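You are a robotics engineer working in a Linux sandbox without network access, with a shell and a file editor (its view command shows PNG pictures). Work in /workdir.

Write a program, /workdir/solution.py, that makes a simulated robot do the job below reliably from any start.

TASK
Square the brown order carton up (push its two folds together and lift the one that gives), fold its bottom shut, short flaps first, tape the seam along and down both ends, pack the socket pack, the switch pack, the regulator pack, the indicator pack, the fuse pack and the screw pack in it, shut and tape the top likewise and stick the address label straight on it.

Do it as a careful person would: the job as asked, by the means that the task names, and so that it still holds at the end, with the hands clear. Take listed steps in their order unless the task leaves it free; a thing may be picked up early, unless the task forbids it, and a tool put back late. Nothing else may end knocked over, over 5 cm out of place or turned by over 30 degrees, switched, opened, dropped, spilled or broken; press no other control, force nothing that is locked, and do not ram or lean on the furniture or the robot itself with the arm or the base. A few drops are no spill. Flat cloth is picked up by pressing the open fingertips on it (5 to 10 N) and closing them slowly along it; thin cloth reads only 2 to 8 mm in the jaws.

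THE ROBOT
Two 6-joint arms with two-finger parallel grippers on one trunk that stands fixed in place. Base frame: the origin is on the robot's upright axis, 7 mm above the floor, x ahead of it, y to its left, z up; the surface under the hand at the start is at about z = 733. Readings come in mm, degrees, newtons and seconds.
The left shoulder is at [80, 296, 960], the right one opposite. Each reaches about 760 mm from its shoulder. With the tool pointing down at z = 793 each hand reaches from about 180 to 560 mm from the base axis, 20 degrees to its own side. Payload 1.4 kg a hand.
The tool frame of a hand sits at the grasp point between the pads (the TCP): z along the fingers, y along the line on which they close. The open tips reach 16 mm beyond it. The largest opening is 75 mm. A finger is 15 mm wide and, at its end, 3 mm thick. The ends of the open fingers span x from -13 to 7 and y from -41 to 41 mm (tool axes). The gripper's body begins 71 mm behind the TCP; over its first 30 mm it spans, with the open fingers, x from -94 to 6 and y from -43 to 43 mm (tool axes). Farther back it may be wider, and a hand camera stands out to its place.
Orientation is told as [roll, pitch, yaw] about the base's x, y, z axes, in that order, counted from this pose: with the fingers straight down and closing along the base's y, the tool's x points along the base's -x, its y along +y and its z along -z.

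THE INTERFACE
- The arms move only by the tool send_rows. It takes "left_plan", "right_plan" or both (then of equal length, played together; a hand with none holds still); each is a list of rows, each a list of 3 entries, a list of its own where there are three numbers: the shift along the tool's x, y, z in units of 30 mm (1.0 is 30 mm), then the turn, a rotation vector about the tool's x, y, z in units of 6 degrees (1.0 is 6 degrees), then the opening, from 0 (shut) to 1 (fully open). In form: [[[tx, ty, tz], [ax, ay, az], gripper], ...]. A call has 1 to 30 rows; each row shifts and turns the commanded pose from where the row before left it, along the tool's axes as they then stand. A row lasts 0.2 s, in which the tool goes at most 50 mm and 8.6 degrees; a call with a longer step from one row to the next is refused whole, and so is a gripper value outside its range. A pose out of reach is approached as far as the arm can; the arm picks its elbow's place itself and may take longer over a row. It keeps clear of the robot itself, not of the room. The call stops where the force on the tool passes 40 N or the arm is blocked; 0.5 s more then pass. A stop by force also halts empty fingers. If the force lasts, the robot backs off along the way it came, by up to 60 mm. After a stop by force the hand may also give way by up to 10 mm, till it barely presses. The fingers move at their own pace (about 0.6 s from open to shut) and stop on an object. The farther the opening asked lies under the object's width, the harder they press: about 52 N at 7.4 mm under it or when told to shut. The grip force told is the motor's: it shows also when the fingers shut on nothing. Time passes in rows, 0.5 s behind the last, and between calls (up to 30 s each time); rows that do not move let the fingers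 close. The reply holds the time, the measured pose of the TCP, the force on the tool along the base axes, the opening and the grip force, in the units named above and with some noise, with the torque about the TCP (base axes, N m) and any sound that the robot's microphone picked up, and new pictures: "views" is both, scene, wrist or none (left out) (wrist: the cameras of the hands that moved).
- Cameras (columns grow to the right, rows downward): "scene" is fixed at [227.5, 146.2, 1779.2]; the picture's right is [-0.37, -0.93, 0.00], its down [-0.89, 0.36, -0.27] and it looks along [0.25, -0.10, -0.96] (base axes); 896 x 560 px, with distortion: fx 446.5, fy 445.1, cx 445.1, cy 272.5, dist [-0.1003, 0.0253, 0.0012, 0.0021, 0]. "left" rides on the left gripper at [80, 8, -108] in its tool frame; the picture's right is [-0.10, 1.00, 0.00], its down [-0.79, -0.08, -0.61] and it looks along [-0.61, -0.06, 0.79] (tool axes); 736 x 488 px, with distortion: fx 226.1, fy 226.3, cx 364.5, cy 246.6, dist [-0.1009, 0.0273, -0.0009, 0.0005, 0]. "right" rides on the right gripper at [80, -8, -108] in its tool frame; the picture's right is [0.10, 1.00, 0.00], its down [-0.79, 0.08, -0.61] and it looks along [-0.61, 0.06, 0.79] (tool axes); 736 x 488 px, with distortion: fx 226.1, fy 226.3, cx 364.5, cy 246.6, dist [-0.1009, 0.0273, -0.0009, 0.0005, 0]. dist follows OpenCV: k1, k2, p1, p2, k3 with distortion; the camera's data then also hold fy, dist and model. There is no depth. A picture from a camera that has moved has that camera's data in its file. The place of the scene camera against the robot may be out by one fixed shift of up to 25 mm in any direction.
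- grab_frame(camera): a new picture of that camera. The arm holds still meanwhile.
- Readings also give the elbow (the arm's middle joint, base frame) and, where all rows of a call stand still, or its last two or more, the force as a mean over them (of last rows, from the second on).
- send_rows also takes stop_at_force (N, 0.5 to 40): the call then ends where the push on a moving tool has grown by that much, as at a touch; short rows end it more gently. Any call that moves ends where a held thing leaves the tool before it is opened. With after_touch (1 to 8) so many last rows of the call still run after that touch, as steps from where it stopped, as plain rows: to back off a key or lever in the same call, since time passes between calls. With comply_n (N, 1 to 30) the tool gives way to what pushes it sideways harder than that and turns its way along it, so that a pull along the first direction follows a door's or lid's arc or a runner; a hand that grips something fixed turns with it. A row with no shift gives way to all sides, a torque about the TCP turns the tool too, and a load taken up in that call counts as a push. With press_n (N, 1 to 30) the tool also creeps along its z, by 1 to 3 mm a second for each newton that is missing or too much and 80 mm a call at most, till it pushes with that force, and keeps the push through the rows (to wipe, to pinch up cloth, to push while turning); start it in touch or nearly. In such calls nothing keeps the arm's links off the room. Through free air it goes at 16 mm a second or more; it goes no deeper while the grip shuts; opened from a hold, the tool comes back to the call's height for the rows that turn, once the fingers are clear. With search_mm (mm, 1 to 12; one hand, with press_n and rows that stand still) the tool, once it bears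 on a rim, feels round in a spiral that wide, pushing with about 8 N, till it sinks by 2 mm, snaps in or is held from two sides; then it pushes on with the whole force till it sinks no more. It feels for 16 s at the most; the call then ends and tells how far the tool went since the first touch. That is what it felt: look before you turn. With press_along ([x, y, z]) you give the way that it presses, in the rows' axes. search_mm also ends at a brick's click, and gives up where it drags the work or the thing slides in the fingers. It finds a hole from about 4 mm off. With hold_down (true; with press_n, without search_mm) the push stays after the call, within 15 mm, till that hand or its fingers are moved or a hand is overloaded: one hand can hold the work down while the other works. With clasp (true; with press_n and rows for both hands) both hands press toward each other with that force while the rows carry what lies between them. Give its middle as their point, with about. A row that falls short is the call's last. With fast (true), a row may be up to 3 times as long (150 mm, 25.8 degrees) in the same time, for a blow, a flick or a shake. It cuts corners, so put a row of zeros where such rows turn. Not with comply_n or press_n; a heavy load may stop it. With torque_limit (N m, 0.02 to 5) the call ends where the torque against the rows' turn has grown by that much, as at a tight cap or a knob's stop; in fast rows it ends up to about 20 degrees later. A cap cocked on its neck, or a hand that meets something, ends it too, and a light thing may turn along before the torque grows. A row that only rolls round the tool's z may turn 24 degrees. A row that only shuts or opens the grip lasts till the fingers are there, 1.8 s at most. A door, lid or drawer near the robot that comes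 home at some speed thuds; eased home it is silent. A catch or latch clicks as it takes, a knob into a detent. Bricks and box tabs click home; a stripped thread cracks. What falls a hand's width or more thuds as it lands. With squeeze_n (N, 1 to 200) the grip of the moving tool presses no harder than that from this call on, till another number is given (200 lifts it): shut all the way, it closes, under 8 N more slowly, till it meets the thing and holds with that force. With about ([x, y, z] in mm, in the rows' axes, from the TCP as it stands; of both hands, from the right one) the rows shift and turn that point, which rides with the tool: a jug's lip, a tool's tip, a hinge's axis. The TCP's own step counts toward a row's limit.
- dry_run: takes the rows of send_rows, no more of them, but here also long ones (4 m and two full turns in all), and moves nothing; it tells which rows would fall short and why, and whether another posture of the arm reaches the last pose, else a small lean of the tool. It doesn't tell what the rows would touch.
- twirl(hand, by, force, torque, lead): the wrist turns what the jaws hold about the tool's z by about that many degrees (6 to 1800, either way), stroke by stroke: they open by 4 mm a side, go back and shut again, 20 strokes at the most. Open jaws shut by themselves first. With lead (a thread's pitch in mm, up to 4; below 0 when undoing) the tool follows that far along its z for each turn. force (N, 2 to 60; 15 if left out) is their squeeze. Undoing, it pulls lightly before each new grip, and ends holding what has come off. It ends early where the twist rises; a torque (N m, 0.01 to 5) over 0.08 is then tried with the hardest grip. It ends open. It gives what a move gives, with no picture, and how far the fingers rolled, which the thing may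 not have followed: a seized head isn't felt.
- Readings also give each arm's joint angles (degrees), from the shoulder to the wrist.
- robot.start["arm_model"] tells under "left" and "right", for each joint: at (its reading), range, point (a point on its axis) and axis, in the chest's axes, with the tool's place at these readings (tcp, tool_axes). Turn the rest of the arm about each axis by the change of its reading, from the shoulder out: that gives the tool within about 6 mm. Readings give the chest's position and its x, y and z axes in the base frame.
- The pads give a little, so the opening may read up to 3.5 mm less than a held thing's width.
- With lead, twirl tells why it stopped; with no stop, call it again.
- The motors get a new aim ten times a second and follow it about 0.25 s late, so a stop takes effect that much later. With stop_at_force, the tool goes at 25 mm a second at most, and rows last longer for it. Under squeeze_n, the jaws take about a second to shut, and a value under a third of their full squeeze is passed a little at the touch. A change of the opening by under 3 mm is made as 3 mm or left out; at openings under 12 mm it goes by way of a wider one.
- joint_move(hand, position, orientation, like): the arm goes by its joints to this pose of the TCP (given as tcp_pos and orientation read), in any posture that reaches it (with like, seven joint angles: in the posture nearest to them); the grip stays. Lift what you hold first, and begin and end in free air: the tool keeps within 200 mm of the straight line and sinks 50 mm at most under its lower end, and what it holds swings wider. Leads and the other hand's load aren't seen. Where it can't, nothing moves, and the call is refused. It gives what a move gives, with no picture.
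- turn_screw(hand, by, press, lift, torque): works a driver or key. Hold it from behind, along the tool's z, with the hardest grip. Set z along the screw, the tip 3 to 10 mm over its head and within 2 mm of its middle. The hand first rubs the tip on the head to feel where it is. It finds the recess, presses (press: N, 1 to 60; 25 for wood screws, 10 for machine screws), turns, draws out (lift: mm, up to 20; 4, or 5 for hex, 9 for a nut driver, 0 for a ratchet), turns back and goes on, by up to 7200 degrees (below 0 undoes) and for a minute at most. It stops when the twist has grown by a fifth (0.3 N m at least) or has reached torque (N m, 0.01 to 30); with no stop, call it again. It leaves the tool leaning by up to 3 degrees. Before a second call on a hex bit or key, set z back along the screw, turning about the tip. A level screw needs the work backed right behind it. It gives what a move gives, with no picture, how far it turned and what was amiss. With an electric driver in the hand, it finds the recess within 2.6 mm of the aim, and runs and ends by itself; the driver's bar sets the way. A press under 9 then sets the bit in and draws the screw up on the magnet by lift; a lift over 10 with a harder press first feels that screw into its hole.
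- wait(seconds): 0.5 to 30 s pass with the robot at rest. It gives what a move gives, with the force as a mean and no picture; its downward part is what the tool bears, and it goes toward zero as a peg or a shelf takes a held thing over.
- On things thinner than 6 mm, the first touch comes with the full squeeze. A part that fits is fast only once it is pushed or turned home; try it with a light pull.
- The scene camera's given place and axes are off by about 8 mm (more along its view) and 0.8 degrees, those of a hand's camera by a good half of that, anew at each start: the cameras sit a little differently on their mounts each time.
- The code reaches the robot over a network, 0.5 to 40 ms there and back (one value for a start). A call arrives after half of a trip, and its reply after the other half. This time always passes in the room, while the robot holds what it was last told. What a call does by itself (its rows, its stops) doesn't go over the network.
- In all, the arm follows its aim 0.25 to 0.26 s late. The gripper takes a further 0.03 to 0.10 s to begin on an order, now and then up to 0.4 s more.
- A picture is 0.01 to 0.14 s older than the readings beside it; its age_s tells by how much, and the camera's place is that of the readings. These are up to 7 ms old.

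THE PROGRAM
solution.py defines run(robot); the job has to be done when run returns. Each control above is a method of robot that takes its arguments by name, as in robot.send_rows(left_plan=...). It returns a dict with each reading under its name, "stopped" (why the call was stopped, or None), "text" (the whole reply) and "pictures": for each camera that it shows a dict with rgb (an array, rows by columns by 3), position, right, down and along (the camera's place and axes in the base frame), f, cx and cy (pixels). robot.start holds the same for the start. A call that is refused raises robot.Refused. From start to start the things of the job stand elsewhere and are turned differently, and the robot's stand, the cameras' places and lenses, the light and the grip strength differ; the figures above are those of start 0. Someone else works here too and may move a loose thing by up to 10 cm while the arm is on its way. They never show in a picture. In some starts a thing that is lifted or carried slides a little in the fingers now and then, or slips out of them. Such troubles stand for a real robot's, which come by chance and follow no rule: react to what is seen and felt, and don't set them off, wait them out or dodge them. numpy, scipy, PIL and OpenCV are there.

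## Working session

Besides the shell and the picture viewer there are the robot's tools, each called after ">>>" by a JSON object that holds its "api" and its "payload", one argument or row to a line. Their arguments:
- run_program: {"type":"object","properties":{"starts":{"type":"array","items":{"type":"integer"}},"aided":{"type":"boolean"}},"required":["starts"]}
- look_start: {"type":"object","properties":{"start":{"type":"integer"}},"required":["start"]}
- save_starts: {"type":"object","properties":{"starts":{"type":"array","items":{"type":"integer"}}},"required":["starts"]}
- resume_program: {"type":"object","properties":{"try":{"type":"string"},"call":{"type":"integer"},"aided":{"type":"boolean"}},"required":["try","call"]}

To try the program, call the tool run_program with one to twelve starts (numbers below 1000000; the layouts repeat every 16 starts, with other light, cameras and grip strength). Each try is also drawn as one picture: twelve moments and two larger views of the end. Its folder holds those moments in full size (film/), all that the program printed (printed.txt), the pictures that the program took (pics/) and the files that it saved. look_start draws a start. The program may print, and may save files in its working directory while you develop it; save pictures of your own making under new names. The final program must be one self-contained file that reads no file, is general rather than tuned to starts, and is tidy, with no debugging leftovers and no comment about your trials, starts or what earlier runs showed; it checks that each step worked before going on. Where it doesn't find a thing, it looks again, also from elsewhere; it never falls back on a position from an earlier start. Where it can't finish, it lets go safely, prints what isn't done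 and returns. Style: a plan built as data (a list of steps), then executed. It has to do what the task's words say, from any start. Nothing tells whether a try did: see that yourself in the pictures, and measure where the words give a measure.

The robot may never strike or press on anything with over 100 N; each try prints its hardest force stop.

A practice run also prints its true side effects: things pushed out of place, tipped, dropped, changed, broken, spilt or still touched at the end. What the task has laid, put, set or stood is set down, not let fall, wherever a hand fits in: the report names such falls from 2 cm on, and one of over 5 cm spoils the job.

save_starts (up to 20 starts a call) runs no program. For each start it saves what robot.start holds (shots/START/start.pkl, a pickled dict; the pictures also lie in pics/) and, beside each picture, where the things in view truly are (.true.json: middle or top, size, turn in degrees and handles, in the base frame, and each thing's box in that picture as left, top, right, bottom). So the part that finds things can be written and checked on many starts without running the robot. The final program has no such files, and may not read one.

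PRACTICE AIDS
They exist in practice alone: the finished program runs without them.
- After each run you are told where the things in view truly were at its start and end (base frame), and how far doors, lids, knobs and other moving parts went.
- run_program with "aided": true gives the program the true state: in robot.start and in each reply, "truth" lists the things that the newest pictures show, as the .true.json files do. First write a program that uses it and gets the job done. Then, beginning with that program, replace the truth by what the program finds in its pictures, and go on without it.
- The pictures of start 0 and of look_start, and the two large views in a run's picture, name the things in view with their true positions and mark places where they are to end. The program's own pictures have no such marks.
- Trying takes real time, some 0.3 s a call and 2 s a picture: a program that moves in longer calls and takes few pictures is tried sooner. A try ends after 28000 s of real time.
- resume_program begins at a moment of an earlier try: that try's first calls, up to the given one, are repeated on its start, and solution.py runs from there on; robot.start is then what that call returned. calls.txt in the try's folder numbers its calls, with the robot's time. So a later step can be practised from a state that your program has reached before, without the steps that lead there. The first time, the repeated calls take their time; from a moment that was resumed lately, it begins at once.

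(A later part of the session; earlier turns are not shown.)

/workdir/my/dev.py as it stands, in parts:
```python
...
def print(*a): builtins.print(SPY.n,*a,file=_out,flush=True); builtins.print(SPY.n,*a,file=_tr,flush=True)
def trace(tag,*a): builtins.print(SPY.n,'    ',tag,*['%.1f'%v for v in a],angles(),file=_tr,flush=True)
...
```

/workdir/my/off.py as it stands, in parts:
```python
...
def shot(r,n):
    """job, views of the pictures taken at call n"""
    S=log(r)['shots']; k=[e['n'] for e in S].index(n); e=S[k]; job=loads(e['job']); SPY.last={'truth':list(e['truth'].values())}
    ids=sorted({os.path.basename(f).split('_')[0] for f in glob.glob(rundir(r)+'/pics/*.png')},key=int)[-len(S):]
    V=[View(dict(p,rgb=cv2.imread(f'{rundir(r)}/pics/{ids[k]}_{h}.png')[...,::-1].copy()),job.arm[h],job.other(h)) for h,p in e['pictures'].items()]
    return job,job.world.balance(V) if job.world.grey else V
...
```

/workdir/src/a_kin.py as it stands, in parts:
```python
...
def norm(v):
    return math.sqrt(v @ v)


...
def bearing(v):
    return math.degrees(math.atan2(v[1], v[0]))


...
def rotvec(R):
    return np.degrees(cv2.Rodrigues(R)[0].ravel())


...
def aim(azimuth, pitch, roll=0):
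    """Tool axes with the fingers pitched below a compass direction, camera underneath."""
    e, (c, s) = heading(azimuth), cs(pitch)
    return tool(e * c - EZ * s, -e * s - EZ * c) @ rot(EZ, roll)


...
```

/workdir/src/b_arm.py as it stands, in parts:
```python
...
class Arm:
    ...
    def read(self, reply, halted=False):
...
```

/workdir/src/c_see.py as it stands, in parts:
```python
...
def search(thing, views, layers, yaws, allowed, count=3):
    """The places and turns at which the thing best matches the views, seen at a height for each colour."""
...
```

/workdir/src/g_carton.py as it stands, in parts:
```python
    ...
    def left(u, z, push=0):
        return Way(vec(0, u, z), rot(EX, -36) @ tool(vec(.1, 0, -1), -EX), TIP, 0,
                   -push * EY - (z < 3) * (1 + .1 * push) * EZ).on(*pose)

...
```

```bash
cd /workdir && awk '$1>=150 && $1<=185' runs/087_start65/trace.txt | cut -c1-200; sed -n 105,135p runs/087_start65/calls.txt | cut -c1-200; cat my/v1.py my/dev.py; grep -c . runs/087_start65/trace.txt; grep -h "draw" runs/08[3-7]_*/trace.txt | wc -l
```

```text
150    see screw [672 1 53] d [59 -83 1] 0.45 err [1 2 0] 
150   draw screw pack [672 1 53]
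152    see screw [670 -3 53] d [-1 -3 -1] 0.57 err [0 -1 -0] 
156    see screw [636 100 53] d [1 -2 0] 0.56 err [1 2 0] 
156   stage screw pack [636 100 53] [335 500 126]
158    see screw [636 100 53] d [-0 0 0] 0.50 err [1 2 0] 
161    took screw pack miss [-1 -2 4] width 40.6 held err [2 2 4]
163    down [1 3 2] held err [3 1 2]
166 == 5 square the carton up t378 real 556
168    see carton [438 83 -1 2] d [-0 0 -0] 0.81 err [0 -1 -0] lw2
173    push 9 368.7 368.6 lw2
174    push 12 368.7 368.5 lw2
175    push 15 368.7 368.1 lw2
176    push 18 368.7 367.1 lw10
177    push 21 368.7 355.3 lw31
105 250.0 s send_rows
106 250.7 s send_rows
107 252.1 s send_rows
108 258.0 s send_rows
109 259.8 s send_rows
110 260.5 s send_rows
111 261.9 s send_rows
112 262.6 s send_rows
113 264.0 s send_rows
114 270.3 s send_rows
115 272.1 s send_rows
116 272.8 s send_rows
117 274.2 s send_rows
118 275.0 s send_rows
119 276.3 s send_rows
120 282.6 s send_rows
121 284.4 s send_rows
122 285.1 s send_rows
123 286.5 s send_rows
124 287.3 s send_rows
125 288.6 s send_rows
126 295.0 s send_rows
127 296.7 s send_rows
128 297.4 s send_rows
129 298.9 s send_rows
130 299.6 s send_rows
131 300.5 s send_rows
132 304.4 s send_rows
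133 305.3 s send_rows
134 306.7 s send_rows
135 307.4 s joint_move
from off import *
r=sys.argv[1]; ims=[]
for a in sys.argv[2:]:
    n,h=int(a[:-1]),a[-1]; job,V=shot(r,n)
    for v in V:
        if v.arm.hand[0]==h.lower(): ims.append(draw(v,job.world,rad=0) if h.isupper() else v.rgb.copy())
show(ims)

# ======== dev wrapper
import builtins, pickle, base64, io, time, resource, types
np.set_printoptions(precision=0,suppress=True,linewidth=200,formatter={'float':lambda v:'%.0f'%v})
VERBOSE=False
_out=open('out.txt','w'); _tr=open('trace.txt','w')
def print(*a): builtins.print(SPY.n,*a,file=_out,flush=True); builtins.print(SPY.n,*a,file=_tr,flush=True)
def trace(tag,*a): builtins.print(SPY.n,'    ',tag,*['%.1f'%v for v in a],angles(),file=_tr,flush=True)
def peek(job,*hands): job.shoot(*hands)
def snap(job): job.call('send_rows',left_plan=[[[0,0,0],[0,0,0],job.left.grip/75]],views='scene'); SPY.log.append(dict(n=SPY.n,truth=now()))
class Spy:
    def __init__(s,robot): s.robot=robot; s.n=0; s.start=s.last=robot.start; s.Refused=robot.Refused; s.T={t['name']:t for t in robot.start.get('truth') or []}; s.log=[]; s.job=None; s.pic=0
    def __getattr__(s,name):
        def call(**kw):
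            r=getattr(s.robot,name)(**kw); s.n+=1; s.last=r
            extra=[l[:150] for l in r['text'].split('\n') if l and not l.startswith(('time','left_','right_','chest','truth','pictures','stops so far')) and 'joints allow' not in l and len(l)<400 and '.png' not in l]
            if extra and all(l.startswith('heard: rip') for l in extra): trace(str(extra))
            elif extra and not r.get('pictures'): print('  >>',extra)
            for t in r.get('truth') or []: s.T[t['name']]=t
            return r
        return call
def now(): return {t['name']:t for t in SPY.last.get('truth') or []}
def angles():
    return ' '.join(''.join(w[0] for w in n.split()[3:5])+'%d'%round(t['now']) for n,t in sorted(now().items(),key=lambda k:k[0][::-1]) if 'now' in t and abs(t['now'])>1.5 and 'back wall' not in n and 'right wall' not in n)
def walls():
    T=now(); g=lambda n:vec(*T.get('brown order carton '+n,{}).get('centre',(0,0,0)))
    d=g('left top flap')-g('left wall'); return '%s %s turn %d'%(g('left wall'),g('right wall'),bearing((d[0],-d[2])))
def tpose(T,thing):
    t=T.get({'carton':'brown order carton','tape gun':'red tape gun','label feeder':'address label'}.get(thing.name,thing.name))
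    if t is None: return None
    c,y=vec(*t['centre']),t['yaw']
    if thing.name=='carton': return vec(*(c+heading(y+90)*(0,76.75,28.5,-76.75)[thing.world.stance])[:2],y+90)
    if thing.name=='tape gun': return vec(*(c-rot(EZ,y)@vec(93,18.5,0))[:2],y)
    return vec(*c[:2],y+90*(thing.name=='label feeder'))
def togauge(p,g): return vec(*(rot(EZ,g[2])[:2,:2]@(p[:2]-(450,100))+(450,100)+g[:2]),p[2]+g[2])
def gauge(W,T):
    th=[t for t in W.packs+[W.carton,W.feeder] if tpose(T,t) is not None]; A=np.array([tpose(T,t) for t in th]); B=np.array([t.x[:2] for t in th])
    g=solve(lambda g:(np.array([togauge(a,g)[:2] for a in A])-B).ravel(),vec(*np.median(B-A[:,:2],0),0),vec(30,30,2),3,6)[0]
    return vec(*g,W.level-T['socket pack']['foot_top_z'][0])
def terr(thing,T):
    p=tpose(T,thing); g=getattr(thing.world,'gauge',None)
    if p is None or g is None: return ''
    if thing.holder:
        o,A=thing.pose(); t=T[{'tape gun':'red tape gun'}.get(thing.name,thing.name)]; c=vec(*togauge(vec(*t['centre']),g)[:2],t['centre'][2]+g[3])
        return 'held err %s'%((o+A@(vec(93,18.5,29) if thing.name=='tape gun' else thing.weight[1])-c)@A)
    e=thing.x[:3]-togauge(p,g); e[2]=wrap(e[2],180); return 'err %s'%e
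def note(world,thing,before,fit):
    e=terr(thing,now()); d=(thing.x-before)[:3]
    line=('   see',thing.name.split()[0],thing.x,'d',d,'%.2f'%fit,e,angles() if thing.name=='carton' else 'STANDS %s'%(size_of(thing),) if thing in world.packs and stands(thing) else '')
    big=fit<.35 and not thing.holder or abs(d).max()>12 or (e and max(abs(int(v)) for v in e[e.index('[')+1:-1].split())>5)
    print(*line) if big else builtins.print(SPY.n,*line,file=_tr,flush=True)
class _P(pickle.Pickler):
    def persistent_id(s,o):
        if isinstance(o,Spy): return 'SPY'
        if isinstance(o,(type,types.FunctionType)) and o is not partial and globals().get(o.__name__) is o: return o.__name__
class _U(pickle.Unpickler):
    def persistent_load(s,k): return globals()[k]
def dumps(o): f=io.BytesIO(); _P(f).dump(o); return f.getvalue()
def loads(b): return _U(io.BytesIO(b)).load()
def _pictures(job,hands,old=Rig.pictures):
    P=old(job,hands); heard,job.heard=job.heard,''
    SPY.log.append(dict(n=SPY.n,job=dumps(job),truth=now(),pictures={h:{k:v for k,v in p.items() if k!='rgb'} for h,p in P.items()})); job.heard=heard
    return P
Rig.pictures=_pictures
STATES=[]; LAST=99; FIRST=None
def before(job,i): pass
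def after(job): pass
def run(robot):
    global SPY
    SPY=Spy(robot); plan=make_plan(); first=0; t0=time.time(); saved=[]
    if STATES:
        st=min((pickle.loads(base64.b64decode(s)) for s in STATES),key=lambda s:abs(s['time']-robot.start['time'])+sum(abs(s['tcp'][h]-robot.start[h+'_tcp_pos']).max() for h in HANDS))
        job,first,SPY.n=loads(st['job']),st['next'] if FIRST is None else FIRST,st['n']
        print('resumed',round(st['time']-robot.start['time'],1),[st['tcp'][h]-robot.start[h+'_tcp_pos'] for h in HANDS])
        for a in job.arm.values(): a.read(robot.start)
        J=Job(SPY)
        for o,n in [(job,J),(job.world,J.world)]+[(a,b) for a in job.world.packs+job.world.things for b in J.world.things if a.name==b.name]:
            for k,v in vars(n).items(): vars(o).setdefault(k,v)
    else: job=Job(SPY)
    SPY.job=job
    try:
        for i,step in list(enumerate(plan))[first:LAST+1]:
            SPY.step=i; print('==',i,step[0],'t%d real %d'%(SPY.last['time'],time.time()-t0)); before(job,i)
            if not carry_out(job,step): print('FAILED'); return
            if i==0 and SPY.T:
                W=job.world; W.gauge=gauge(W,SPY.T); print('  gauge',W.gauge,'corner',W.corner,'station',job.station,*[terr(t,SPY.T)[4:] for t in W.things])
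            job.heard=''; saved.append(dict(job=dumps(job),next=i+1,n=SPY.n,time=SPY.last['time'],tcp={h:a.told[0] for h,a in job.arm.items()}))
        after(job)
    except SystemExit: pass
    finally:
        print('== end t%d real %d'%(SPY.last['time'],time.time()-t0)); pickle.dump(dict(states=saved,shots=SPY.log),open('log.pkl','wb'))
407
52
```

```bash
cd /workdir && cat src/e_job.py; for d in runs/08[0-7]_*; do n=$(grep -c " draw " $d/trace.txt); if [ $n -gt 0 ]; then echo "$d: $(grep ' draw ' $d/trace.txt | sed -E 's/^[0-9]+ +draw //; s/ pack//' | tr '\n' ';')"; fi; done
```

```text
# ---------------------------------------------------------------- getting about and looking

HOME = (-10, 0, 90, 60, 90, 0)
VIAS = [HOME, (-30, 10, 90, 10, 60, 0), (15, -10, 80, 50, 90, 0)]
# Postures that show the table from many sides, so that the arms' own errors come out.
SURVEY = [(12, 14, 147, -34, 43, 58), (52, -16, 136, 17, 110, 49), (4, 30, 101, -8, 24, 91), (4, 36, 91, 79, 55, 77),
          (-23, 27, 110, 73, 64, 33), (21, 30, 83, 39, 51, 13), (-19, 40, 78, 67, 26, -78), (-34, -12, 142, -5, 22, -67),
          (-23, 9, 137, -21, 48, -63), (23, 30, 87, 55, 52, -107), (44, -15, 137, 49, 116, -108)]
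OVERVIEW = [(20, -8, 112, 60, 128, -96), (40, 9, 70, 79, 119, -101), (1, 14, 50, 78, 118, -79)]


class Job(Rig):
    """The robot together with what it knows of the room."""

    def __init__(self, robot):
        super().__init__(robot)
        self.world = World(self.arm)
        self.station, self.gun_home, self.taped = None, None, NOTHING

    def other(self, hand):
        return self.right if hand == "left" else self.left

    def scene(self, *without):
        return Scene([BODY, self.world.tabletop(0, 900, -1700, 50, -60, 0), *self.world.solids(*without)])

    def ease(self, hand, ways, scene, skip=TIP_BALLS):
        """How well some poses suit the arm: the least of its room and of twice its joints' slack."""
        arm = self.arm[hand]
        ease = 2 * min(map(arm.slack, ways))
        return ease - 100 if ease < 0 else min(ease, *(scene.room(arm.balls(way)[skip:ARM_BALLS]) for way in ways))

    def easiest(self, hand, make, options, *without, enough=16):
        """Of the options for a function that makes ways, the first that suits well, or else the best."""
        scene = self.scene(*without)
        ease, ways = first_good(((self.ease(hand, ways, scene), ways) for ways in itertools.starmap(make, options)), enough)
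        if ease < 8 or VERBOSE: print('  !ease', hand, round(ease))  #DEV
        return ways

    def easiest_pair(self, make, shared, options, *without, enough=16):
        """The same for both hands, which also have to agree on one of the shared options."""
        scene = self.scene(*without)

        def pair(choice):
            eases, ways = zip(*(first_good(((self.ease(hand, ways, scene), ways) for option in options
                                            for ways in [make(hand, choice, *option)]), enough) for hand in HANDS))
            return min(eases), dict(zip(HANDS, ways))

        ease, ways = first_good(map(pair, shared), enough)
        if ease < 8 or VERBOSE: print('  !ease', round(ease), [(w[0].point, round(-57 * math.asin(w[0].R[2, 2]))) for w in ways.values()])  #DEV
        return ways

    def route(self, hand, goal, others):
        """The shortest chain of joint moves that keeps clear of the room and of the other arm's balls."""
        arm, scene = self.arm[hand], self.scene()
        ends = [arm.goal.but(force=NOTHING), goal]
        vias = [end.but(up * EZ - back * end.R[:, 2]) for end in ends for up, back in ((35, 0), (70, 0), (150, 0), (40, 80))]
        vias += [arm.posture(arm.joints(end) - (0, lift, 0, 0, 0, 0)) for end in ends for lift in (9, 20, 45)]
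        nodes = ends + [via.but(grip=goal.grip) for via in vias + list(map(arm.posture, VIAS)) if arm.slack(via) > 1]
        joints = list(map(arm.joints, nodes))

        def room(way):
            grip = goal.grip if norm(way.p - arm.goal.p) > 70 else None
            spheres = arm.balls(way.but(grip=grip))
            return min(scene.room(spheres), apart(spheres, others) - 15, arm.leeway(arm.joints(way), grip) + 8)

        tight = [(end.p, room(end)) for end in ends]

        @lru_cache(None)
        def spare(i, j):
            ways = map(arm.posture, np.linspace(joints[i], joints[j], 3 + int(length(i, j) / 3)))
            return min(room(way) - min(22, *(min(had, 16) + .12 * norm(way.p - p) - 4 for p, had in tight)) for way in ways)

        def length(i, j):
            return norm((joints[i] - joints[j]) * (1, 1, 1, .6, .5, .4))

        chains = [(0, *between, 1) for count in range(3) for between in itertools.permutations(range(2, len(nodes)), count)]
        chains.sort(key=lambda stops: sum(map(length, stops, stops[1:])) + 5 * len(stops))
        best = first_good(((min(map(spare, stops, stops[1:])), stops) for stops in chains), 0)
        if best[0] < 0 or tight[1][1] < 5: print('  !route', hand, round(best[0]), best[1], [round(t[1]) for t in tight], goal.point)  #DEV
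        if best[0] < -25:
            raise Trouble(f"the {hand} hand has no free way")
        return [nodes[i] for i in best[1][1:]]

    def travel(self, **goals):
        """Through free air; both hands go at once where they cannot meet."""
        where = {hand: arm.balls(arm.goal) for hand, arm in self.arm.items()}
        paths = {}
        for hand in sorted(goals, key=lambda hand: -apart(self.arm[hand].balls(goals[hand]), where[self.other(hand).hand])):
            arm = self.arm[hand]
            pace = (28, 4.5) if arm.load[0] > 2 else (38, 6.8)
            paths[hand] = arm.swing(self.route(hand, goals[hand], where[self.other(hand).hand]), *pace)
            where[hand] = arm.balls(goals[hand])
        if len(paths) == 2 and all(apart(*(self.arm[hand].balls(path[min(i, len(path) - 1)]) for hand, path in paths.items())) > 40
                                   for i in range(max(map(len, paths.values())))):
            self.play(paths)
        else:
            for hand, path in paths.items():
                self.play({hand: path})
        for hand in goals:
            if norm(self.arm[hand].point() - self.arm[hand].goal.point) > 18:
                raise Trouble(f"the {hand} hand is held up")

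    def go_home(self, *hands):
        self.travel(**{hand: self.arm[hand].posture(HOME) for hand in hands})

    def shoot(self, *hands):
        pictures = self.pictures(hands)
        return [View(pictures[hand], self.arm[hand], self.other(hand)) for hand in hands]

    def views(self, *hands):
        return self.world.balance(self.shoot(*hands))

    def gaze(self, hand, target):
        """A pose from which the hand's camera looks down on the target."""
        line = (target - shoulder(hand)) * (1, 1, 0)
        radius = np.clip(norm(line) - 310, 150, 280)
        eye = shoulder(hand) * (1, 1, 0) + unit(line) * radius + (self.world.level + 390) * EZ
        return Way(eye, aim(bearing(line), min(76, bearing((norm(line) - radius, eye[2] - target[2])) + 16)), CAMERA, 75)

    def behold(self, thing):
        """Views of a thing from both empty hands."""
        hands = [hand for hand, arm in self.arm.items() if not arm.load[0]]
        self.travel(**{hand: self.gaze(hand, thing.corners().mean(0)) for hand in hands})
        return self.views(*hands)

    def overview(self):
        views, hands = [], [hand for hand, arm in self.arm.items() if not arm.load[0]]
        for q in OVERVIEW:
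            self.travel(**{hand: self.arm[hand].posture(q, 75) for hand in hands})
            views += self.views(*hands)
        return views

    def find(self, thing, views=None):
        """Finds a thing in these views, or from over it, or else from all round."""
        if not any(self.world.find(thing, look()) for look in
                   [lambda: views] * bool(views) + [partial(self.behold, thing), self.overview]):
            raise Trouble(f"the {thing.name} is nowhere to be seen")

    def approach(self, thing, **goals):
        """Goes to poses beside a thing and makes sure that the thing is still there; gives the views from there."""
        before = thing.x.copy()
        self.travel(**goals)
        views = self.views(*goals)
        if self.world.find(thing, views, False):
            return views
        self.find(thing)
        if abs(thing.x - before)[:3].max() > 15:
            raise Trouble(f"the {thing.name} lies elsewhere now")
        self.travel(**goals)
        return self.views(*goals)


def survey(job):
    views = []
    job.swing(**{hand: arm.posture(HOME, 75) for hand, arm in job.arm.items()})
    for q in SURVEY + OVERVIEW:
        job.swing(**{hand: arm.posture(q) for hand, arm in job.arm.items()})
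        views += job.shoot(*HANDS)
    job.world.survey(views)
    job.station = choose_station(job.world)
    for arm in job.arm.values():
        arm.rest()


def choose_station(world):
    """Where the carton is worked on: between the arms, well on the table and clear of the feeder."""
    edge = world.corner[:2] @ cs(world.corner[2]) / cs(world.corner[2])[0]
    x = np.clip(edge + 110, 425, 460)
    return vec(x, max(10, *(y + 305 - max(0, far - x - 100) for far, y, _ in world.feeder.corners())), 0)
runs/080_start24: indicator [718 206 38];
runs/080_start26: screw [706 339 60];
runs/080_start27: regulator [667 588 20];screw [714 491 -83];
runs/080_start30: screw [749 441 49];screw [741 442 49];
runs/080_start31: switch [381 75 -0];switch [381 75 -0];
runs/080_start32: screw [0 0 0];
runs/080_start33: regulator [672 70 -62];screw [687 -25 55];screw [682 -15 52];screw [677 -7 50];screw [672 1 49];
runs/082_start40: indicator [719 206 38];
runs/082_start43: regulator [670 587 17];screw [716 489 -83];
runs/082_start45: fuse [711 103 -74];
runs/082_start46: screw [748 439 50];screw [750 438 49];screw [746 438 50];screw [741 438 50];
runs/083_start26: screw [705 339 60];
runs/083_start29: fuse [712 103 -74];
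runs/083_start30: screw [749 439 49];screw [745 438 52];screw [726 436 53];
runs/083_start43: regulator [670 587 17];screw [717 490 -83];
runs/083_start45: fuse [711 104 -73];
runs/083_start46: screw [748 439 50];screw [748 438 50];screw [747 438 50];screw [742 438 51];
runs/084_start13: fuse [711 104 -73];
runs/085_start49: regulator [672 70 -61];screw [687 -25 55];screw [685 -17 54];screw [681 -12 53];screw [677 -6 53];screw [674 -0 52];
runs/085_start56: indicator [719 206 36];
runs/085_start59: regulator [669 587 18];screw [716 490 -83];
runs/086_start61: fuse [712 104 -73];
runs/086_start62: screw [748 439 49];screw [744 437 50];screw [739 437 50];
runs/086_start65: regulator [672 70 -62];screw [687 -25 55];screw [683 -13 54];screw [677 -5 54];screw [674 1 53];
runs/086_start72: indicator [720 206 38];
runs/086_start75: regulator [671 587 17];screw [717 490 -83];screw [642 441 -81];
runs/087_start61: fuse [712 104 -73];
runs/087_start65: regulator [671 70 -63];screw [686 -25 55];screw [685 -19 55];screw [682 -17 54];screw [677 -11 53];screw [676 -7 53];screw [673 -6 53];screw [672 1 53];
runs/087_start75: regulator [670 588 17];regulator [713 622 16];screw [716 490 -83];
runs/087_start77: fuse [712 103 -73];
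runs/087_start78: screw [749 441 50];screw [749 440 49];screw [743 439 48];screw [741 441 49];
```

```bash
cd /workdir && cat my/off.py && cat > my/dr.py <<'E'
from off import *
import glob,re
for d in sorted(glob.glob('/workdir/runs/08[2-9]_*')+glob.glob('/workdir/runs/09*')):
    L=open(d+'/trace.txt').read().split('\n'); r=d.split('/')[-1]
    for i,l in enumerate(L):
        if ' draw ' in l:
            sees=[m for m in L[i+1:i+8] if ' see ' in m][:2]
            n=int(sees[0].split()[0])
            try: job,V=shot(r,n)
            except Exception as e: print(r,l,e); continue
            g=job.left.goal; z=g.R[:,2]; pitch=-math.degrees(math.asin(z[2])); 
            R0=aim(bearing(z),pitch); roll=rotvec(R0.T@g.R)[2]
            a,b=[np.array(list(map(float,re.search(r'\[(.*?)\]',m).group(1).split()))) for m in sees]
            print(r,l.split()[2],a,'pitch %d roll %d'%(round(pitch),round(roll)),'moved',(b-a)[:3] if len(b)==3 else '?', 'q',job.left.q_goal,'trim',job.left.trim[:6], 'dist %d'%norm(a[:2]-(60,300)))
E
cd my && python3 dr.py
```

```text
"""offline loader"""
import pickle,glob,sys,time,os
sys.path.insert(0,'/workdir/my'); os.makedirs('/tmp/off',exist_ok=True); os.chdir('/tmp/off')
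for f in sorted(glob.glob('/workdir/src/*.py'))+['/workdir/my/dev.py']: exec(compile(open(f).read(),f,'exec'))
from builtins import print
SPY=types.SimpleNamespace(n=0,last={})
def rundir(r): return glob.glob(f'/workdir/runs/{r}')[0]
def log(r): return pickle.load(open(rundir(r)+'/log.pkl','rb'))
def shot(r,n):
    """job, views of the pictures taken at call n"""
    S=log(r)['shots']; k=[e['n'] for e in S].index(n); e=S[k]; job=loads(e['job']); SPY.last={'truth':list(e['truth'].values())}
    ids=sorted({os.path.basename(f).split('_')[0] for f in glob.glob(rundir(r)+'/pics/*.png')},key=int)[-len(S):]
    V=[View(dict(p,rgb=cv2.imread(f'{rundir(r)}/pics/{ids[k]}_{h}.png')[...,::-1].copy()),job.arm[h],job.other(h)) for h,p in e['pictures'].items()]
    return job,job.world.balance(V) if job.world.grey else V
def load(s):
    L=pickle.load(open(glob.glob(f'/workdir/runs/{"059" if s<8 else "060"}_start{s}/log.pkl')[0],'rb')); T={t['name']:t for e in L for t in e['r'].get('truth',[])}
    A={h:Arm(h,L[0]['r']) for h in HANDS}; V=[]
    for e in L:
        if 'left' not in e['r'].get('pictures',{}): continue
        for h,a in A.items(): a.sent=e['arms'][h]['sent']; a.read(e['r'])
        for h,o in zip(HANDS,HANDS[::-1]): V.append(View(e['r']['pictures'][h],A[h],A[o]))
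    return A,V,T
def draw(v,W,things=None,k=1,rad=3):
    i=cv2.resize(v.rgb,None,fx=k,fy=k,interpolation=cv2.INTER_CUBIC); eye=v.pose()[0]
    for t in things or W.things:
        for c,sd in t.parts():
            C=sd.reshape(-1,3)
            for a,b in outline(sd,eye):
                P=(v.project(np.linspace(C[a],C[b],8))+.5)*k-.5; P=P[abs(P).max(1)<3000]
                if len(P)>1: cv2.polylines(i,[(P*16).astype(np.int32)],False,(0,255,255),1,cv2.LINE_AA,4)
        if rad:
            for r in edges(v,t,W.things,rad)[0][2]: cv2.circle(i,tuple(((r[:2]/r[2]*v.focus+v.middle+.5)*k).astype(int).tolist()),2,(255,0,255),-1)
    return i
def show(ims,cols=2):
    ims=list(ims); ims+=[0*ims[0]]*(-len(ims)%cols); cv2.imwrite('/workdir/my/m.png',np.vstack([np.hstack(ims[i:i+cols]) for i in range(0,len(ims),cols)])[...,::-1])
def mockjob(L):
    job=Job(types.SimpleNamespace(start=pickle.load(open(f'/workdir/shots/{L}/start.pkl','rb')))); W=job.world
    W.level,X,tr,W.board.x,W.corner=pickle.load(open(f'/tmp/cal{L}.pkl','rb'))
    for t,x in zip(W.things,X): t.x=x
    for a,x in zip(W.arms.values(),tr): a.trim=x
    job.station=choose_station(W); return job
def freefit(v,W):
    p0,R0=v.pose(); best=(-1,)
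    things=[t for t in W.things if not t.holder]; C=[t.corners() for t in things]
    for s in ((0,0,0),(12,0,0),(12,0,-12),(0,0,-12),(22,0,-5)):
        x=vec(*s,0,0,0)
        for rad in (14,9,6,4,3):
            v.pose=lambda x=x:(p0+x[:3],from_rotvec(x[3:])@R0)
            M=[edges(v,t,W.things,rad)[0] for t in things]
            x,r=solve(lambda x:np.concatenate([misses((p0+x[:3],from_rotvec(x[3:])@R0),c,m) for c,m in zip(C,M)]),x,vec(15,15,15,3,3,3),max(.8,rad/5),3,np.zeros(6))
        best=max(best,(np.exp(-r*r/2).sum(),list(x)))
    x=vec(*best[1]); v.pose=lambda:(p0+x[:3],from_rotvec(x[3:])@R0); tcp=v.arm.place(v.q)[0]
    return round(best[0]),x,x[:3]+(from_rotvec(x[3:])-np.eye(3))@(tcp-p0)
def plot(x,Y,title='',w=420,h=250):
    im=np.full((h,w,3),255,np.uint8); Y=np.array(Y).reshape(len(x),-1); lo,hi=min(Y.min(),0),max(Y.max(),0); x0,x1=min(x),max(x)
    X=lambda v:int(35+(v-x0)/(x1-x0+1e-9)*(w-45)); Z=lambda v:int(h-20-(v-lo)/(hi-lo+1e-9)*(h-40))
    def ticks(a,b): st=min(s for s in (.1,.2,.5,1,2,5,10,20,50,100,200,500) if (b-a)/s<8); return np.arange(math.ceil(a/st)*st,b+1e-9,st)
    for t in ticks(lo,hi): cv2.line(im,(35,Z(t)),(w,Z(t)),(215,215,215) if t else (120,120,120)); cv2.putText(im,'%g'%round(t,1),(2,Z(t)+4),0,.4,(0,0,0))
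    for t in ticks(x0,x1): cv2.line(im,(X(t),15),(X(t),h-15),(215,215,215)); cv2.putText(im,'%g'%round(t,1),(X(t)-10,h-3),0,.4,(0,0,0))
    for y,c in zip(Y.T,((255,0,0),(0,160,0),(0,0,255),(200,150,0))):
        for a,b in zip(x,y): cv2.circle(im,(X(a),Z(b)),2,c,-1)
    cv2.putText(im,title,(40,12),0,.45,(0,0,0)); return im
082_start40 88   draw indicator pack [719 206 38] [Errno 2] No such file or directory: '/workdir/runs/082_start40/log.pkl'
082_start43 63   draw regulator pack [670 587 17] [Errno 2] No such file or directory: '/workdir/runs/082_start43/log.pkl'
082_start43 79   draw screw pack [716 489 -83] [Errno 2] No such file or directory: '/workdir/runs/082_start43/log.pkl'
082_start45 62   draw fuse pack [711 103 -74] [Errno 2] No such file or directory: '/workdir/runs/082_start45/log.pkl'
082_start46 screw [753 442 50] pitch 42 roll 90 moved [-3 -4 -1] q [-8 59 70 2 91 -88] trim [1 1 -0 1 3 1] dist 707
082_start46 screw [749 441 49] pitch 42 roll 90 moved [-3 -3 1] q [-7 60 69 2 91 -88] trim [1 1 -0 1 3 1] dist 703
082_start46 screw [745 440 50] pitch 42 roll 90 moved [-4 -2 0] q [-7 59 71 1 91 -88] trim [1 1 -0 1 3 1] dist 699
082_start46 screw [740 440 51] pitch 50 roll 90 moved [-107 -19 -1] q [-8 62 59 18 90 -88] trim [1 1 -0 1 3 1] dist 694
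083_start26 screw [708 339 59] pitch 60 roll 90 moved [-104 -4 0] q [2 57 65 28 93 -84] trim [-0 1 -0 1 -1 -1] dist 649
083_start29 fuse [714 103 -74] pitch 50 roll 90 moved [-92 58 1] q [22 58 65 16 94 -83] trim [-1 1 -0 1 -1 -3] dist 683
083_start30 screw [752 441 49] pitch 42 roll 90 moved [-7 -3 3] q [-8 59 70 2 91 -88] trim [1 1 -0 1 3 1] dist 706
083_start30 screw [744 440 52] pitch 42 roll 90 moved [-18 -4 1] q [-7 58 72 1 91 -88] trim [1 1 -0 1 3 1] dist 698
083_start30 screw [727 442 53] pitch 50 roll -90 moved [-79 -72 0] q [-17 58 67 15 85 85] trim [1 1 -0 1 3 1] dist 681
083_start43 regulator [673 587 17] pitch 50 roll 90 moved [-98 -47 0] q [-20 54 70 15 94 -87] trim [-0 -0 -0 2 -1 1] dist 676
083_start43 screw [720 488 -83] pitch 50 roll -90 moved [-102 23 0] q [-21 58 66 15 88 85] trim [-0 -0 -0 2 -1 1] dist 686
083_start45 fuse [714 104 -74] pitch 50 roll 90 moved [-93 57 1] q [22 58 66 16 94 -83] trim [-1 0 -0 1 -1 -2] dist 682
083_start46 screw [752 442 50] pitch 42 roll 90 moved [-4 -4 0] q [-8 59 70 2 91 -88] trim [1 1 -0 1 3 1] dist 706
083_start46 screw [747 441 50] pitch 42 roll 90 moved [0 -3 0] q [-7 59 70 2 91 -88] trim [1 1 -0 1 3 1] dist 701
083_start46 screw [746 441 50] pitch 42 roll 90 moved [-4 -3 1] q [-7 59 71 1 91 -88] trim [1 1 -0 1 3 1] dist 700
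083_start46 screw [741 441 51] pitch 50 roll 90 moved [-105 -21 0] q [-8 62 59 18 90 -88] trim [1 1 -0 1 3 1] dist 695
084_start13 fuse [711 104 -73] pitch 50 roll 90 moved [-66 35 -1] q [22 58 66 16 93 -84] trim [-1 0 -0 1 -1 -2] dist 679
085_start49 regulator [672 68 -62] pitch 50 roll 90 moved [-43 98 0] q [25 53 73 15 92 -87] trim [0 0 0 -2 0 0] dist 654
085_start49 screw [688 -27 55] pitch 42 roll 90 moved [-3 10 -1] q [31 63 62 8 92 -87] trim [0 0 0 -2 0 0] dist 708
085_start49 screw [684 -20 54] pitch 42 roll 90 moved [-3 8 -1] q [31 62 65 7 92 -87] trim [0 0 0 -2 0 0] dist 701
085_start49 screw [679 -14 54] pitch 42 roll 90 moved [-2 8 -1] q [31 61 68 5 92 -87] trim [0 0 0 -2 0 0] dist 694
085_start49 screw [676 -9 53] pitch 42 roll 90 moved [-2 9 -1] q [31 59 71 4 93 -87] trim [0 0 0 -2 0 0] dist 689
085_start49 screw [672 -4 52] pitch 50 roll 90 moved [-57 88 0] q [30 62 59 20 92 -87] trim [0 0 0 -2 0 0] dist 683
085_start56 indicator [721 202 36] pitch 50 roll 90 moved [-105 18 0] q [13 52 77 9 94 -87] trim [-0 0 -0 3 -1 1] dist 668
085_start59 regulator [671 583 18] pitch 50 roll 90 moved [-14 -46 -1] q [-20 54 70 15 94 -88] trim [-0 -0 -0 2 -1 2] dist 673
085_start59 screw [719 486 -84] pitch 50 roll 90 moved [-89 -54 1] q [-11 58 66 15 94 -88] trim [-0 -0 -0 2 -1 2] dist 684
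086_start61 fuse [714 103 -74] pitch 50 roll 90 moved [-91 57 1] q [22 58 65 16 94 -84] trim [-1 1 -0 1 -1 -2] dist 683
086_start62 screw [752 441 49] pitch 42 roll 90 moved [-8 -4 1] q [-7 59 70 2 91 -88] trim [1 1 -0 1 3 1] dist 706
086_start62 screw [743 441 50] pitch 42 roll 90 moved [-4 -4 0] q [-7 58 72 1 91 -88] trim [1 1 -0 1 3 1] dist 697
086_start62 screw [737 439 50] pitch 50 roll 90 moved [-111 -19 0] q [-8 61 61 17 90 -88] trim [1 1 -0 1 3 1] dist 691
086_start65 regulator [672 68 -62] pitch 50 roll 90 moved [-42 98 0] q [25 53 73 15 92 -86] trim [0 0 0 -2 0 -0] dist 654
086_start65 screw [688 -26 55] pitch 42 roll 90 moved [-5 13 -1] q [31 63 62 8 92 -87] trim [0 0 0 -2 0 -0] dist 707
086_start65 screw [682 -17 54] pitch 42 roll 90 moved [-5 12 0] q [31 61 67 6 92 -87] trim [0 0 0 -2 0 -0] dist 698
086_start65 screw [676 -8 54] pitch 42 roll 90 moved [-2 9 -1] q [31 59 71 3 93 -87] trim [0 0 0 -2 0 -0] dist 688
086_start65 screw [673 -2 53] pitch 50 roll 90 moved [-61 92 1] q [30 62 60 20 92 -86] trim [0 0 0 -2 0 -0] dist 683
086_start72 indicator [721 202 36] pitch 50 roll 90 moved [-106 19 0] q [13 52 76 9 94 -87] trim [-0 1 -0 3 -1 1] dist 668
086_start75 regulator [673 586 16] pitch 50 roll 90 moved [-98 -45 0] q [-20 54 70 15 94 -88] trim [-0 -0 -0 2 -1 2] dist 676
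086_start75 screw [721 487 -83] pitch 35 roll -90 moved [-79 -46 2] q [-21 54 87 -17 87 86] trim [-0 -0 -0 2 -1 2] dist 686
086_start75 screw [640 443 -81] pitch 60 roll -90 moved [-53 -91 -1] q [-18 45 84 20 89 84] trim [-0 -0 -0 2 -1 2] dist 597
087_start61 fuse [714 104 -74] pitch 50 roll 90 moved [-91 57 1] q [22 58 65 16 94 -84] trim [-1 1 -0 1 -1 -2] dist 682
087_start65 regulator [672 68 -62] pitch 50 roll 90 moved [-44 100 0] q [25 53 73 15 92 -86] trim [0 0 0 -2 0 -0] dist 654
087_start65 screw [687 -27 55] pitch 42 roll 90 moved [-2 8 0] q [31 63 62 8 92 -87] trim [0 0 0 -2 0 -0] dist 707
087_start65 screw [684 -22 55] pitch 42 roll 90 moved [-2 5 -1] q [31 62 64 7 92 -87] trim [0 0 0 -2 0 -0] dist 702
087_start65 screw [682 -19 54] pitch 42 roll 90 moved [-5 8 -1] q [31 61 66 6 92 -87] trim [0 0 0 -2 0 -0] dist 699
087_start65 screw [677 -13 53] pitch 42 roll 90 moved [-1 6 0] q [31 60 69 4 92 -87] trim [0 0 0 -2 0 -0] dist 691
087_start65 screw [674 -10 53] pitch 42 roll 90 moved ? q [31 59 71 4 93 -87] trim [0 0 0 -2 0 -0] dist 687
087_start65 screw [673 -8 53] pitch 42 roll 90 moved [-1 9 0] q [31 58 72 3 93 -87] trim [0 0 0 -2 0 -0] dist 686
087_start65 screw [670 -3 53] pitch 50 roll 90 moved [-34 103 0] q [30 61 60 20 92 -86] trim [0 0 0 -2 0 -0] dist 681
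087_start75 regulator [673 586 17] pitch 50 roll 90 moved [40 36 -1] q [-20 54 70 15 94 -88] trim [-0 -0 -0 2 -1 2] dist 676
087_start75 regulator [709 626 16] pitch 35 roll -90 moved [-57 -22 89] q [-31 61 68 -6 87 86] trim [-0 -0 -0 2 -1 2] dist 726
087_start75 screw [721 490 -83] pitch 35 roll -90 moved ? q [-21 53 87 -17 87 86] trim [-0 -0 -0 2 -1 2] dist 687
087_start77 fuse [714 103 -74] pitch 50 roll 90 moved [-93 58 0] q [22 58 65 16 94 -84] trim [-1 1 -0 1 -1 -2] dist 683
087_start78 screw [753 443 50] pitch 42 roll 90 moved [-4 -3 -1] q [-8 60 70 2 91 -89] trim [1 1 -0 1 3 1] dist 707
087_start78 screw [748 443 49] pitch 42 roll 90 moved [-5 -4 -1] q [-7 59 70 2 91 -89] trim [1 1 -0 1 3 1] dist 702
087_start78 screw [743 444 49] pitch 42 roll -90 moved [-2 -3 0] q [-17 58 72 1 84 85] trim [1 1 -0 1 3 1] dist 698
087_start78 screw [738 441 49] pitch 50 roll -90 moved [-81 -73 -1] q [-17 62 59 18 85 85] trim [1 1 -0 1 3 1] dist 692
```

```bash
cd /workdir && cat src/c_see.py; cat my/ed.py
```

```text
# ---------------------------------------------------------------- seeing

def colours(shift=0.0, card=.4):
    """Lowest and highest hue, saturation and brightness (the table's is 1), for the packs' shift of hue
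    and the carton's saturation."""
    return {"brown": ((20, .55 * card, .22), (46, card + .25, 9)),
            "green": ((90, .28, .15), (150, 1, 9)),
            "yellow": ((39 + shift / 2, 1.1 * card, .18), (64, 1, 9)),
            "orange": ((11 + shift, 1.22 * card, .16), (32 + shift, 1, 9)),
            "red": ((-24, .38, .15), (11 + shift, 1, 9)),
            "navy": ((185, .11, .1), (245, .7, 1)),
            "pale": ((-40, 0, .15), (320, .55 * card, 9)),
            "scarlet": ((-22, .3, .15), (15, 1, 9)),
            "amber": ((17, card + .1, .15), (42, 1, 9))}


def lookup(image, pixels):
    pixels = pixels.astype(np.float32)
    return cv2.remap(image, pixels[..., 0], pixels[..., 1], cv2.INTER_LINEAR) / np.float32(255)


def patch(across, along, z=0):
    """Points a millimetre apart that fill a level rectangle of these half sides; a row for each step along."""
    return np.stack(np.meshgrid(np.arange(-across, across + 1), np.arange(-along, along + 1), z), -1)[:, :, 0]


def hue_image(rgb):
    hsv = cv2.cvtColor(rgb.astype(np.float32), cv2.COLOR_RGB2HSV)
    hsv[..., 0] = (hsv[..., 0] + 40) % 360 - 40
    return hsv


def own_hand(width):
    """Solids, in the tool's axes, that cover the gripper as its own camera sees it."""
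    parts = [block(-98, 10, -56, 56, -110, -62), block(-80, -6, -40, 40, -260, -110)]
    for side in (1, -1):
        inner = width / 2 - 2
        parts.append(np.array([block(-90, 10, inner, inner + 46, -70, 0)[0],
                               block(-9, 10, inner, inner + 9, 0, 19)[1]]) * (1, side, 1))
    return parts


class View:
    """A hand camera's picture, free of distortion, whose place follows the arm's trim."""

    def __init__(self, picture, arm, other):
        self.arm, self.q = arm, arm.q
        p, R = arm.told
        self.seat = (R.T @ (picture["position"] - p),
                     R.T @ np.array([picture[axis] for axis in ("right", "down", "along")]).T)
        self.focus, self.middle = vec(picture["f"], picture.get("fy", picture["f"])), vec(picture["cx"], picture["cy"])
        lens = np.vstack([np.column_stack([np.diag(self.focus), self.middle]), EZ])
        raw = cv2.undistort(picture["rgb"], lens, vec(*picture.get("dist", np.zeros(5))))
        self.rgb = cv2.GaussianBlur(raw, (0, 0), .6)
        self.free = self.unblocked(raw.any(-1), other)

    def pose(self):
        p, R = self.arm.place(self.q)
        return p + R @ (self.seat[0] + self.arm.trim[15:18]), R @ from_rotvec(self.arm.trim[18:]) @ self.seat[1]

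    def rays(self, pixels):
        """Unit rays in the camera's axes."""
        rays = np.concatenate([(pixels - self.middle) / self.focus, np.ones((*pixels.shape[:-1], 1))], -1)
        return rays / np.linalg.norm(rays, axis=-1, keepdims=True)

    def project(self, points):
        eye, axes = self.pose()
        local = (points - eye) @ axes
        return local[..., :2] / np.maximum(local[..., 2:], .1) * self.focus + self.middle

    def unblocked(self, filled, other):
        """The part of the picture that neither hand nor arm hides."""
        height, width = filled.shape
        rays = self.rays(np.stack(np.meshgrid(np.arange(1.5, width, 4), np.arange(1.5, height, 4)), -1))
        hidden = np.zeros(rays.shape[:2], bool)
        for solid in own_hand(self.arm.width):
            hidden |= pierced(faces(solid), self.seat[0] + self.arm.trim[15:18], rays @ self.seat[1].T)
        eye, axes = self.pose()
        own, others = (arm.balls(arm.posture(arm.q))[:ARM_BALLS] for arm in (self.arm, other))
        for *centre, radius in (*others, *own[WRIST_BALL:]):
            local = (centre - eye) @ axes
            hidden |= rays @ local > math.sqrt(max(0, local @ local - (radius + 10) ** 2))
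        shown = cv2.resize((~hidden).astype(np.uint8), (width, height)) & filled
        return 255 * cv2.erode(shown, np.ones((5, 5)))

    def tint(self):
        """The colour cast, from the many grey pixels."""
        pixels = self.rgb[::4, ::4].reshape(-1, 3)
        logs = np.log(pixels[(pixels.max(1) < 245) & (pixels.min(1) > 25)])
        return np.exp(np.median(logs - logs.mean(1, keepdims=True), 0))

    def balance(self, grey, limits):
        self.grey = grey
        hsv = hue_image(self.rgb / 255 / grey)
        self.mask = {colour: cv2.inRange(hsv, *span) & self.free for colour, span in limits.items()}
        self.mask["white"] = (np.clip(160 * (hsv[..., 2] * (1 - hsv[..., 1]) - .3), 0, 255)).astype(np.uint8) & self.free


class Thing:
    """Something made of coloured prisms. On the table, x is its place, its turn and whatever else shapes it;
    in a hand, x is how far it has slid and turned between the jaws."""

    def __init__(self, name, world, build, x=NOTHING, weight=(0, NOTHING), bulk=()):
        self.name, self.world, self.build, self.x = name, world, build, np.array(x, float)
        self.weight, self.bulk = weight, np.array(bulk, float)
        self.holder = self.grasp = self.source = None

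    def seat(self, x=None):
        """The tool's pose in the thing's own axes."""
        x = self.x if x is None else x
        return Way(self.grasp.p + self.grasp.R @ (x[0], 0, x[1]), self.grasp.R @ rot(EY, x[2]))

    def pose(self, x=None):
        if self.holder is None:
            return self.world.pose(self.x if x is None else x)
        (p, R), seat = self.holder.place(self.holder.q), self.seat(x)
        return p - R @ seat.R.T @ seat.p, R @ seat.R.T

    def parts(self, x=None):
        x = self.x if x is None else x
        origin, axes = self.pose(x)
        return [(colour, origin + solid @ axes.T) for colour, solid in self.build(*x[3:])]

    def corners(self, x=None):
        return np.vstack([solid.reshape(-1, 3) for _, solid in self.parts(x)])


def outline(solid, eye):
    """The pairs of corners that bound a prism as seen from the eye, each pair in the same sense."""
    normals, offsets = faces(solid)
    front, n = normals @ eye > offsets, solid.shape[1]
    rays = solid.reshape(-1, 3) - eye
    return [(a, b) if cross(rays[a], rays[b]) @ rays.mean(0) < 0 else (b, a) for i in range(n)
            for a, b, other in ((i, (i + 1) % n, n), (n + i, n + (i + 1) % n, n + 1), (i, n + i, (i - 1) % n))
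            if front[i] != front[other]]


def edges(view, thing, things, radius):
    """Where the thing's outline truly runs: the two corners of each edge and a ray that touches it.
    Also gives the number of outline points that were in sight."""
    eye, found, first, tried = view.pose()[0], [np.zeros((0, 5))], 0, 0
    parts = thing.parts()
    hiding = [faces(solid) for other in things if other is not thing for _, solid in other.parts()]
    for colour, solid in parts:
        corners, start = solid.reshape(-1, 3), first
        first += len(corners)
        spots = [(i, j, t) for i, j in outline(solid, eye) for length in [norm(corners[i] - corners[j])] if length > 8
                 for t in np.linspace(0, 1, int(length / (5 + length / 30)) + 2)[1:-1]]
        if not colour or not spots:
            continue
        i, j, t = map(np.array, zip(*spots))
        along = corners[j] - corners[i]
        points = corners[i] + t[:, None] * along
        outward = np.cross(along, points - eye)
        outward *= (np.sign(((points - corners.mean(0)) * outward).sum(1)) / np.linalg.norm(outward, axis=1))[:, None]
        pixels = view.project(points)
        keep = lookup(view.free, pixels[None])[0] > .5
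        if not keep.any():
            continue
        for planes in hiding + [faces(other) for shade, other in parts if shade and other is not solid]:
            keep &= ~pierced(planes, eye, points + 2 * outward - eye)
        tried += keep.sum()
        normals = (view.project(points + along * 1e-3) - pixels)[:, ::-1] * (1, -1)
        normals *= (np.sign(((view.project(points + outward) - pixels) * normals).sum(1))
                    / (np.linalg.norm(normals, axis=1) + 1e-12))[:, None]
        scale = np.clip(np.linalg.norm(points - eye, axis=1, keepdims=True) / 226, .25, 1)
        good, true = crossings(view, colour, pixels, normals, round(radius / scale.mean()))
        found.append(np.column_stack([start + i, start + j, scale * view.rays(true)])[keep & good])
    found = np.vstack(found)
    return (found[:, 0].astype(int), found[:, 1].astype(int), found[:, 2:]), tried


def crossings(view, colour, pixels, normals, radius):
    """Along each normal: whether the colour gives way to something grey, and exactly where."""
    steps = np.arange(-radius - 4, radius + 4.1, .5)
    lines = pixels[:, None] + steps[:, None] * normals[:, None]
    total = np.cumsum(lookup(view.mask[colour], lines), 1)
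    drop = (2 * total[:, 8:-8] - total[:, 2:-14] - total[:, 14:-2]) / 6 * (1 - .004 * abs(steps[8:-8]))
    near = np.take_along_axis(lines, (drop.argmax(1)[:, None] + np.arange(1, 16))[..., None], 1)
    shades = lookup(view.rgb, near) / view.grey
    inside, outside = shades[:, :3].mean(1), shades[:, -3:].mean(1) + 1e-6
    good = (drop.max(1) > (.08 if colour == "white" else .7)) & (lookup(view.free, near).min(1) > .5)
    telling = inside - outside
    telling -= .95 * outside * ((telling * outside).sum(1) / (outside ** 2).sum(1))[:, None]
    share = np.einsum("nkc,nc->nk", shades[:, 2:-2] - outside[:, None], telling)
    share = np.clip(share / (((inside - outside) * telling).sum(1)[:, None] + 1e-9), 0, 1)
    return good & (outside.min(1) > .68 * outside.max(1)), near[:, 2] + normals * (share.sum(1)[:, None] / 2 - .25)


def misses(pose, corners, match):
    """How far the matched rays pass outside their edges: in pixels or, from close by, in millimetres."""
    (eye, axes), (i, j, rays) = pose, match
    normals = np.cross(corners[i] - eye, corners[j] - eye)
    return 226 * (normals * (rays @ axes.T)).sum(1) / np.linalg.norm(normals, axis=1)


def refine(thing, views, things, radii=(8, 4, 3), spread=vec(15, 15, 10)):
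    """Fits the thing to its outlines; gives the share of the outline that agrees."""
    start = thing.x.copy()
    for radius in radii:
        found = [(view.pose(), *edges(view, thing, things, radius)) for view in views]

        def residuals(x):
            corners = thing.corners(x)
            return np.concatenate([misses(pose, corners, match) for pose, match, _ in found])

        thing.x, r = solve(residuals, thing.x, spread, max(.8, radius / 5), centre=start)
    return float(np.exp(-r * r / 3).sum() / (15 + sum(tried for *_, tried in found)))


def cover(thing, views, colour, steps):
    """Shifts, turns and folds a large thing until it covers the most of its colour and the least else."""
    worth = [cv2.resize(2 * view.mask[colour].astype(np.float32) - view.free, None, fx=.25, fy=.25,
                        interpolation=cv2.INTER_AREA) / 255 for view in views]
    start = thing.x.copy()

    def score(x):
        solids, total = np.array([solid.reshape(-1, 3) for _, solid in thing.parts(x)]), 0
        for view, chart in zip(views, worth):
            shadow = np.zeros(chart.shape, np.uint8)
            for pixels in np.clip(4 * view.project(solids) - 6, -1e4, 1e4).astype(np.int32):
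                cv2.fillConvexPoly(shadow, cv2.convexHull(pixels), 1, shift=4)
            total += chart[shadow > 0].sum()
        return total - 15 * (abs(x - start) / steps).sum()

    best = score(start)
    for scale in (1, 1, 1, 1, 1, .5, .5, .5, .25, .25, .12):
        for step in scale * np.vstack([sign * np.diag(steps)[steps > 1] for sign in (1, -1)]):
            value = score(thing.x + step)
            if value > best:
                best, thing.x = value, thing.x + step
    return best


CELL = 4
GRID = np.stack(np.meshgrid(np.arange(40, 960, CELL), np.arange(-840, 960, CELL), 0, indexing="ij"), -1)[:, :, 0]


def paint(chart, points, value, origin=GRID[0, 0]):
    """Fills the hull of some points on a chart of the table."""
    cells = (points.reshape(-1, 3) - origin)[:, 1::-1] / CELL
    cv2.fillConvexPoly(chart, cv2.convexHull((16 * cells).astype(np.int32)), value, shift=4)


def gaps(shapes):
    """A function that tells how far points lie from the nearest of these shapes, seen from above."""
    chart = np.ones(GRID.shape[:2], np.uint8)
    for shape in shapes:
        paint(chart, shape, 0)
    chart = CELL * cv2.distanceTransform(chart, cv2.DIST_L2, 5)

    def gap(points):
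        cells = np.clip(np.rint((points - GRID[0, 0])[..., :2] / CELL).astype(int), 0, np.array(chart.shape) - 1)
        return chart[cells[..., 0], cells[..., 1]]

    return gap


def overhead(views, colour, z):
    """For each cell of a level plane, the share of the views that show the colour there."""
    seen, count, points = 0, .02, (GRID + z * EZ).astype(np.float32)
    for view in views:
        pixels, sight = view.project(points), view.pose()[0] - points
        weight = np.maximum(sight[..., 2], 0) ** 2 / np.einsum("ijk,ijk->ij", sight, sight)
        seen, count = seen + weight * lookup(view.mask[colour], pixels), count + weight * lookup(view.free, pixels)
    return (seen / count).astype(np.float32)


def search(thing, views, layers, yaws, allowed, count=3):
    """The places and turns at which the thing best matches the views, seen at a height for each colour."""
    charts = {colour: overhead(views, colour, z) for colour, z in layers.items()}
    charts = {colour: np.maximum(chart, np.percentile(chart, 70)) for colour, chart in charts.items()}
    parts, scores = thing.build(*thing.x[3:]), []
    half = int(max(np.linalg.norm(solid[..., :2], axis=-1).max() for _, solid in parts) / CELL) + 5
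    for yaw in yaws:
        score = 0
        for colour, chart in charts.items():
            inside, whole = np.zeros((2, 2 * half + 1, 2 * half + 1), np.uint8)
            for shade, solid in parts:
                for image, value in ((whole, 1), (inside, int(shade == colour))):
                    paint(image, solid @ rot(EZ, yaw).T, value, -half * CELL)
            around = cv2.dilate(whole, cv2.getStructuringElement(cv2.MORPH_ELLIPSE, (7, 7))) - inside
            score = score + cv2.filter2D(chart, -1, inside / inside.sum() - around / around.sum())
        scores.append(score * allowed)
    best, turn, places = np.max(scores, 0), np.argmax(scores, 0), []
    for _ in range(count):
        cell = np.unravel_index(best.argmax(), best.shape)
        places.append((float(best[cell]), vec(*GRID[cell][:2], yaws[turn[cell]])))
        best[np.linalg.norm(GRID - GRID[cell], axis=-1) < 30] = 0
    return [place for score, place in places if score >= .6 * places[0][0]]


def landmark(views, colour):
    """A small patch of one colour that many views agree on: its place, and each view's ray to it."""
    blobs = []
    for view in views:
        count, labels, stats, middles = cv2.connectedComponentsWithStats(view.mask[colour])
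        cut = np.unique(labels[cv2.erode(view.free, np.ones((5, 5)), borderValue=0) < 1])
        eye, axes = view.pose()
        for k in range(1, count):
            ray = view.rays(middles[k])
            far = (eye[2] - 760) / max(-(axes @ ray)[2], .02)
            if k not in cut and stats[k, 4] > 40 and 25 < far * math.sqrt(stats[k, 4] * ray[2] ** 3) / 226 < 130:
                blobs.append((view, ray, eye, axes @ ray, eye + far * axes @ ray))
    options = [(point, [(view, ray) for view, ray, eye, way, _ in blobs if unit(point - eye) @ way > cs(10)[0]])
               for *_, point in blobs]
    return max(options, key=lambda option: len({id(view) for view, _ in option[1]}), default=(NOTHING, []))
import glob
def sub(f,a,b,n=1):
    f=glob.glob(f'/workdir/src/{f}*')[0] if len(f)==1 else f
    s=open(f).read(); assert a in s,(f,a); open(f,'w').write(s.replace(a,b) if n==0 else s.replace(a,b,n))
def cut(f,a,z,b):
    """replace from a up to (not incl.) z"""
    f=glob.glob(f'/workdir/src/{f}*')[0]; s=open(f).read(); i=s.index(a); j=s.index(z,i+1) if z else len(s); open(f,'w').write(s[:i]+b+s[j:])
```

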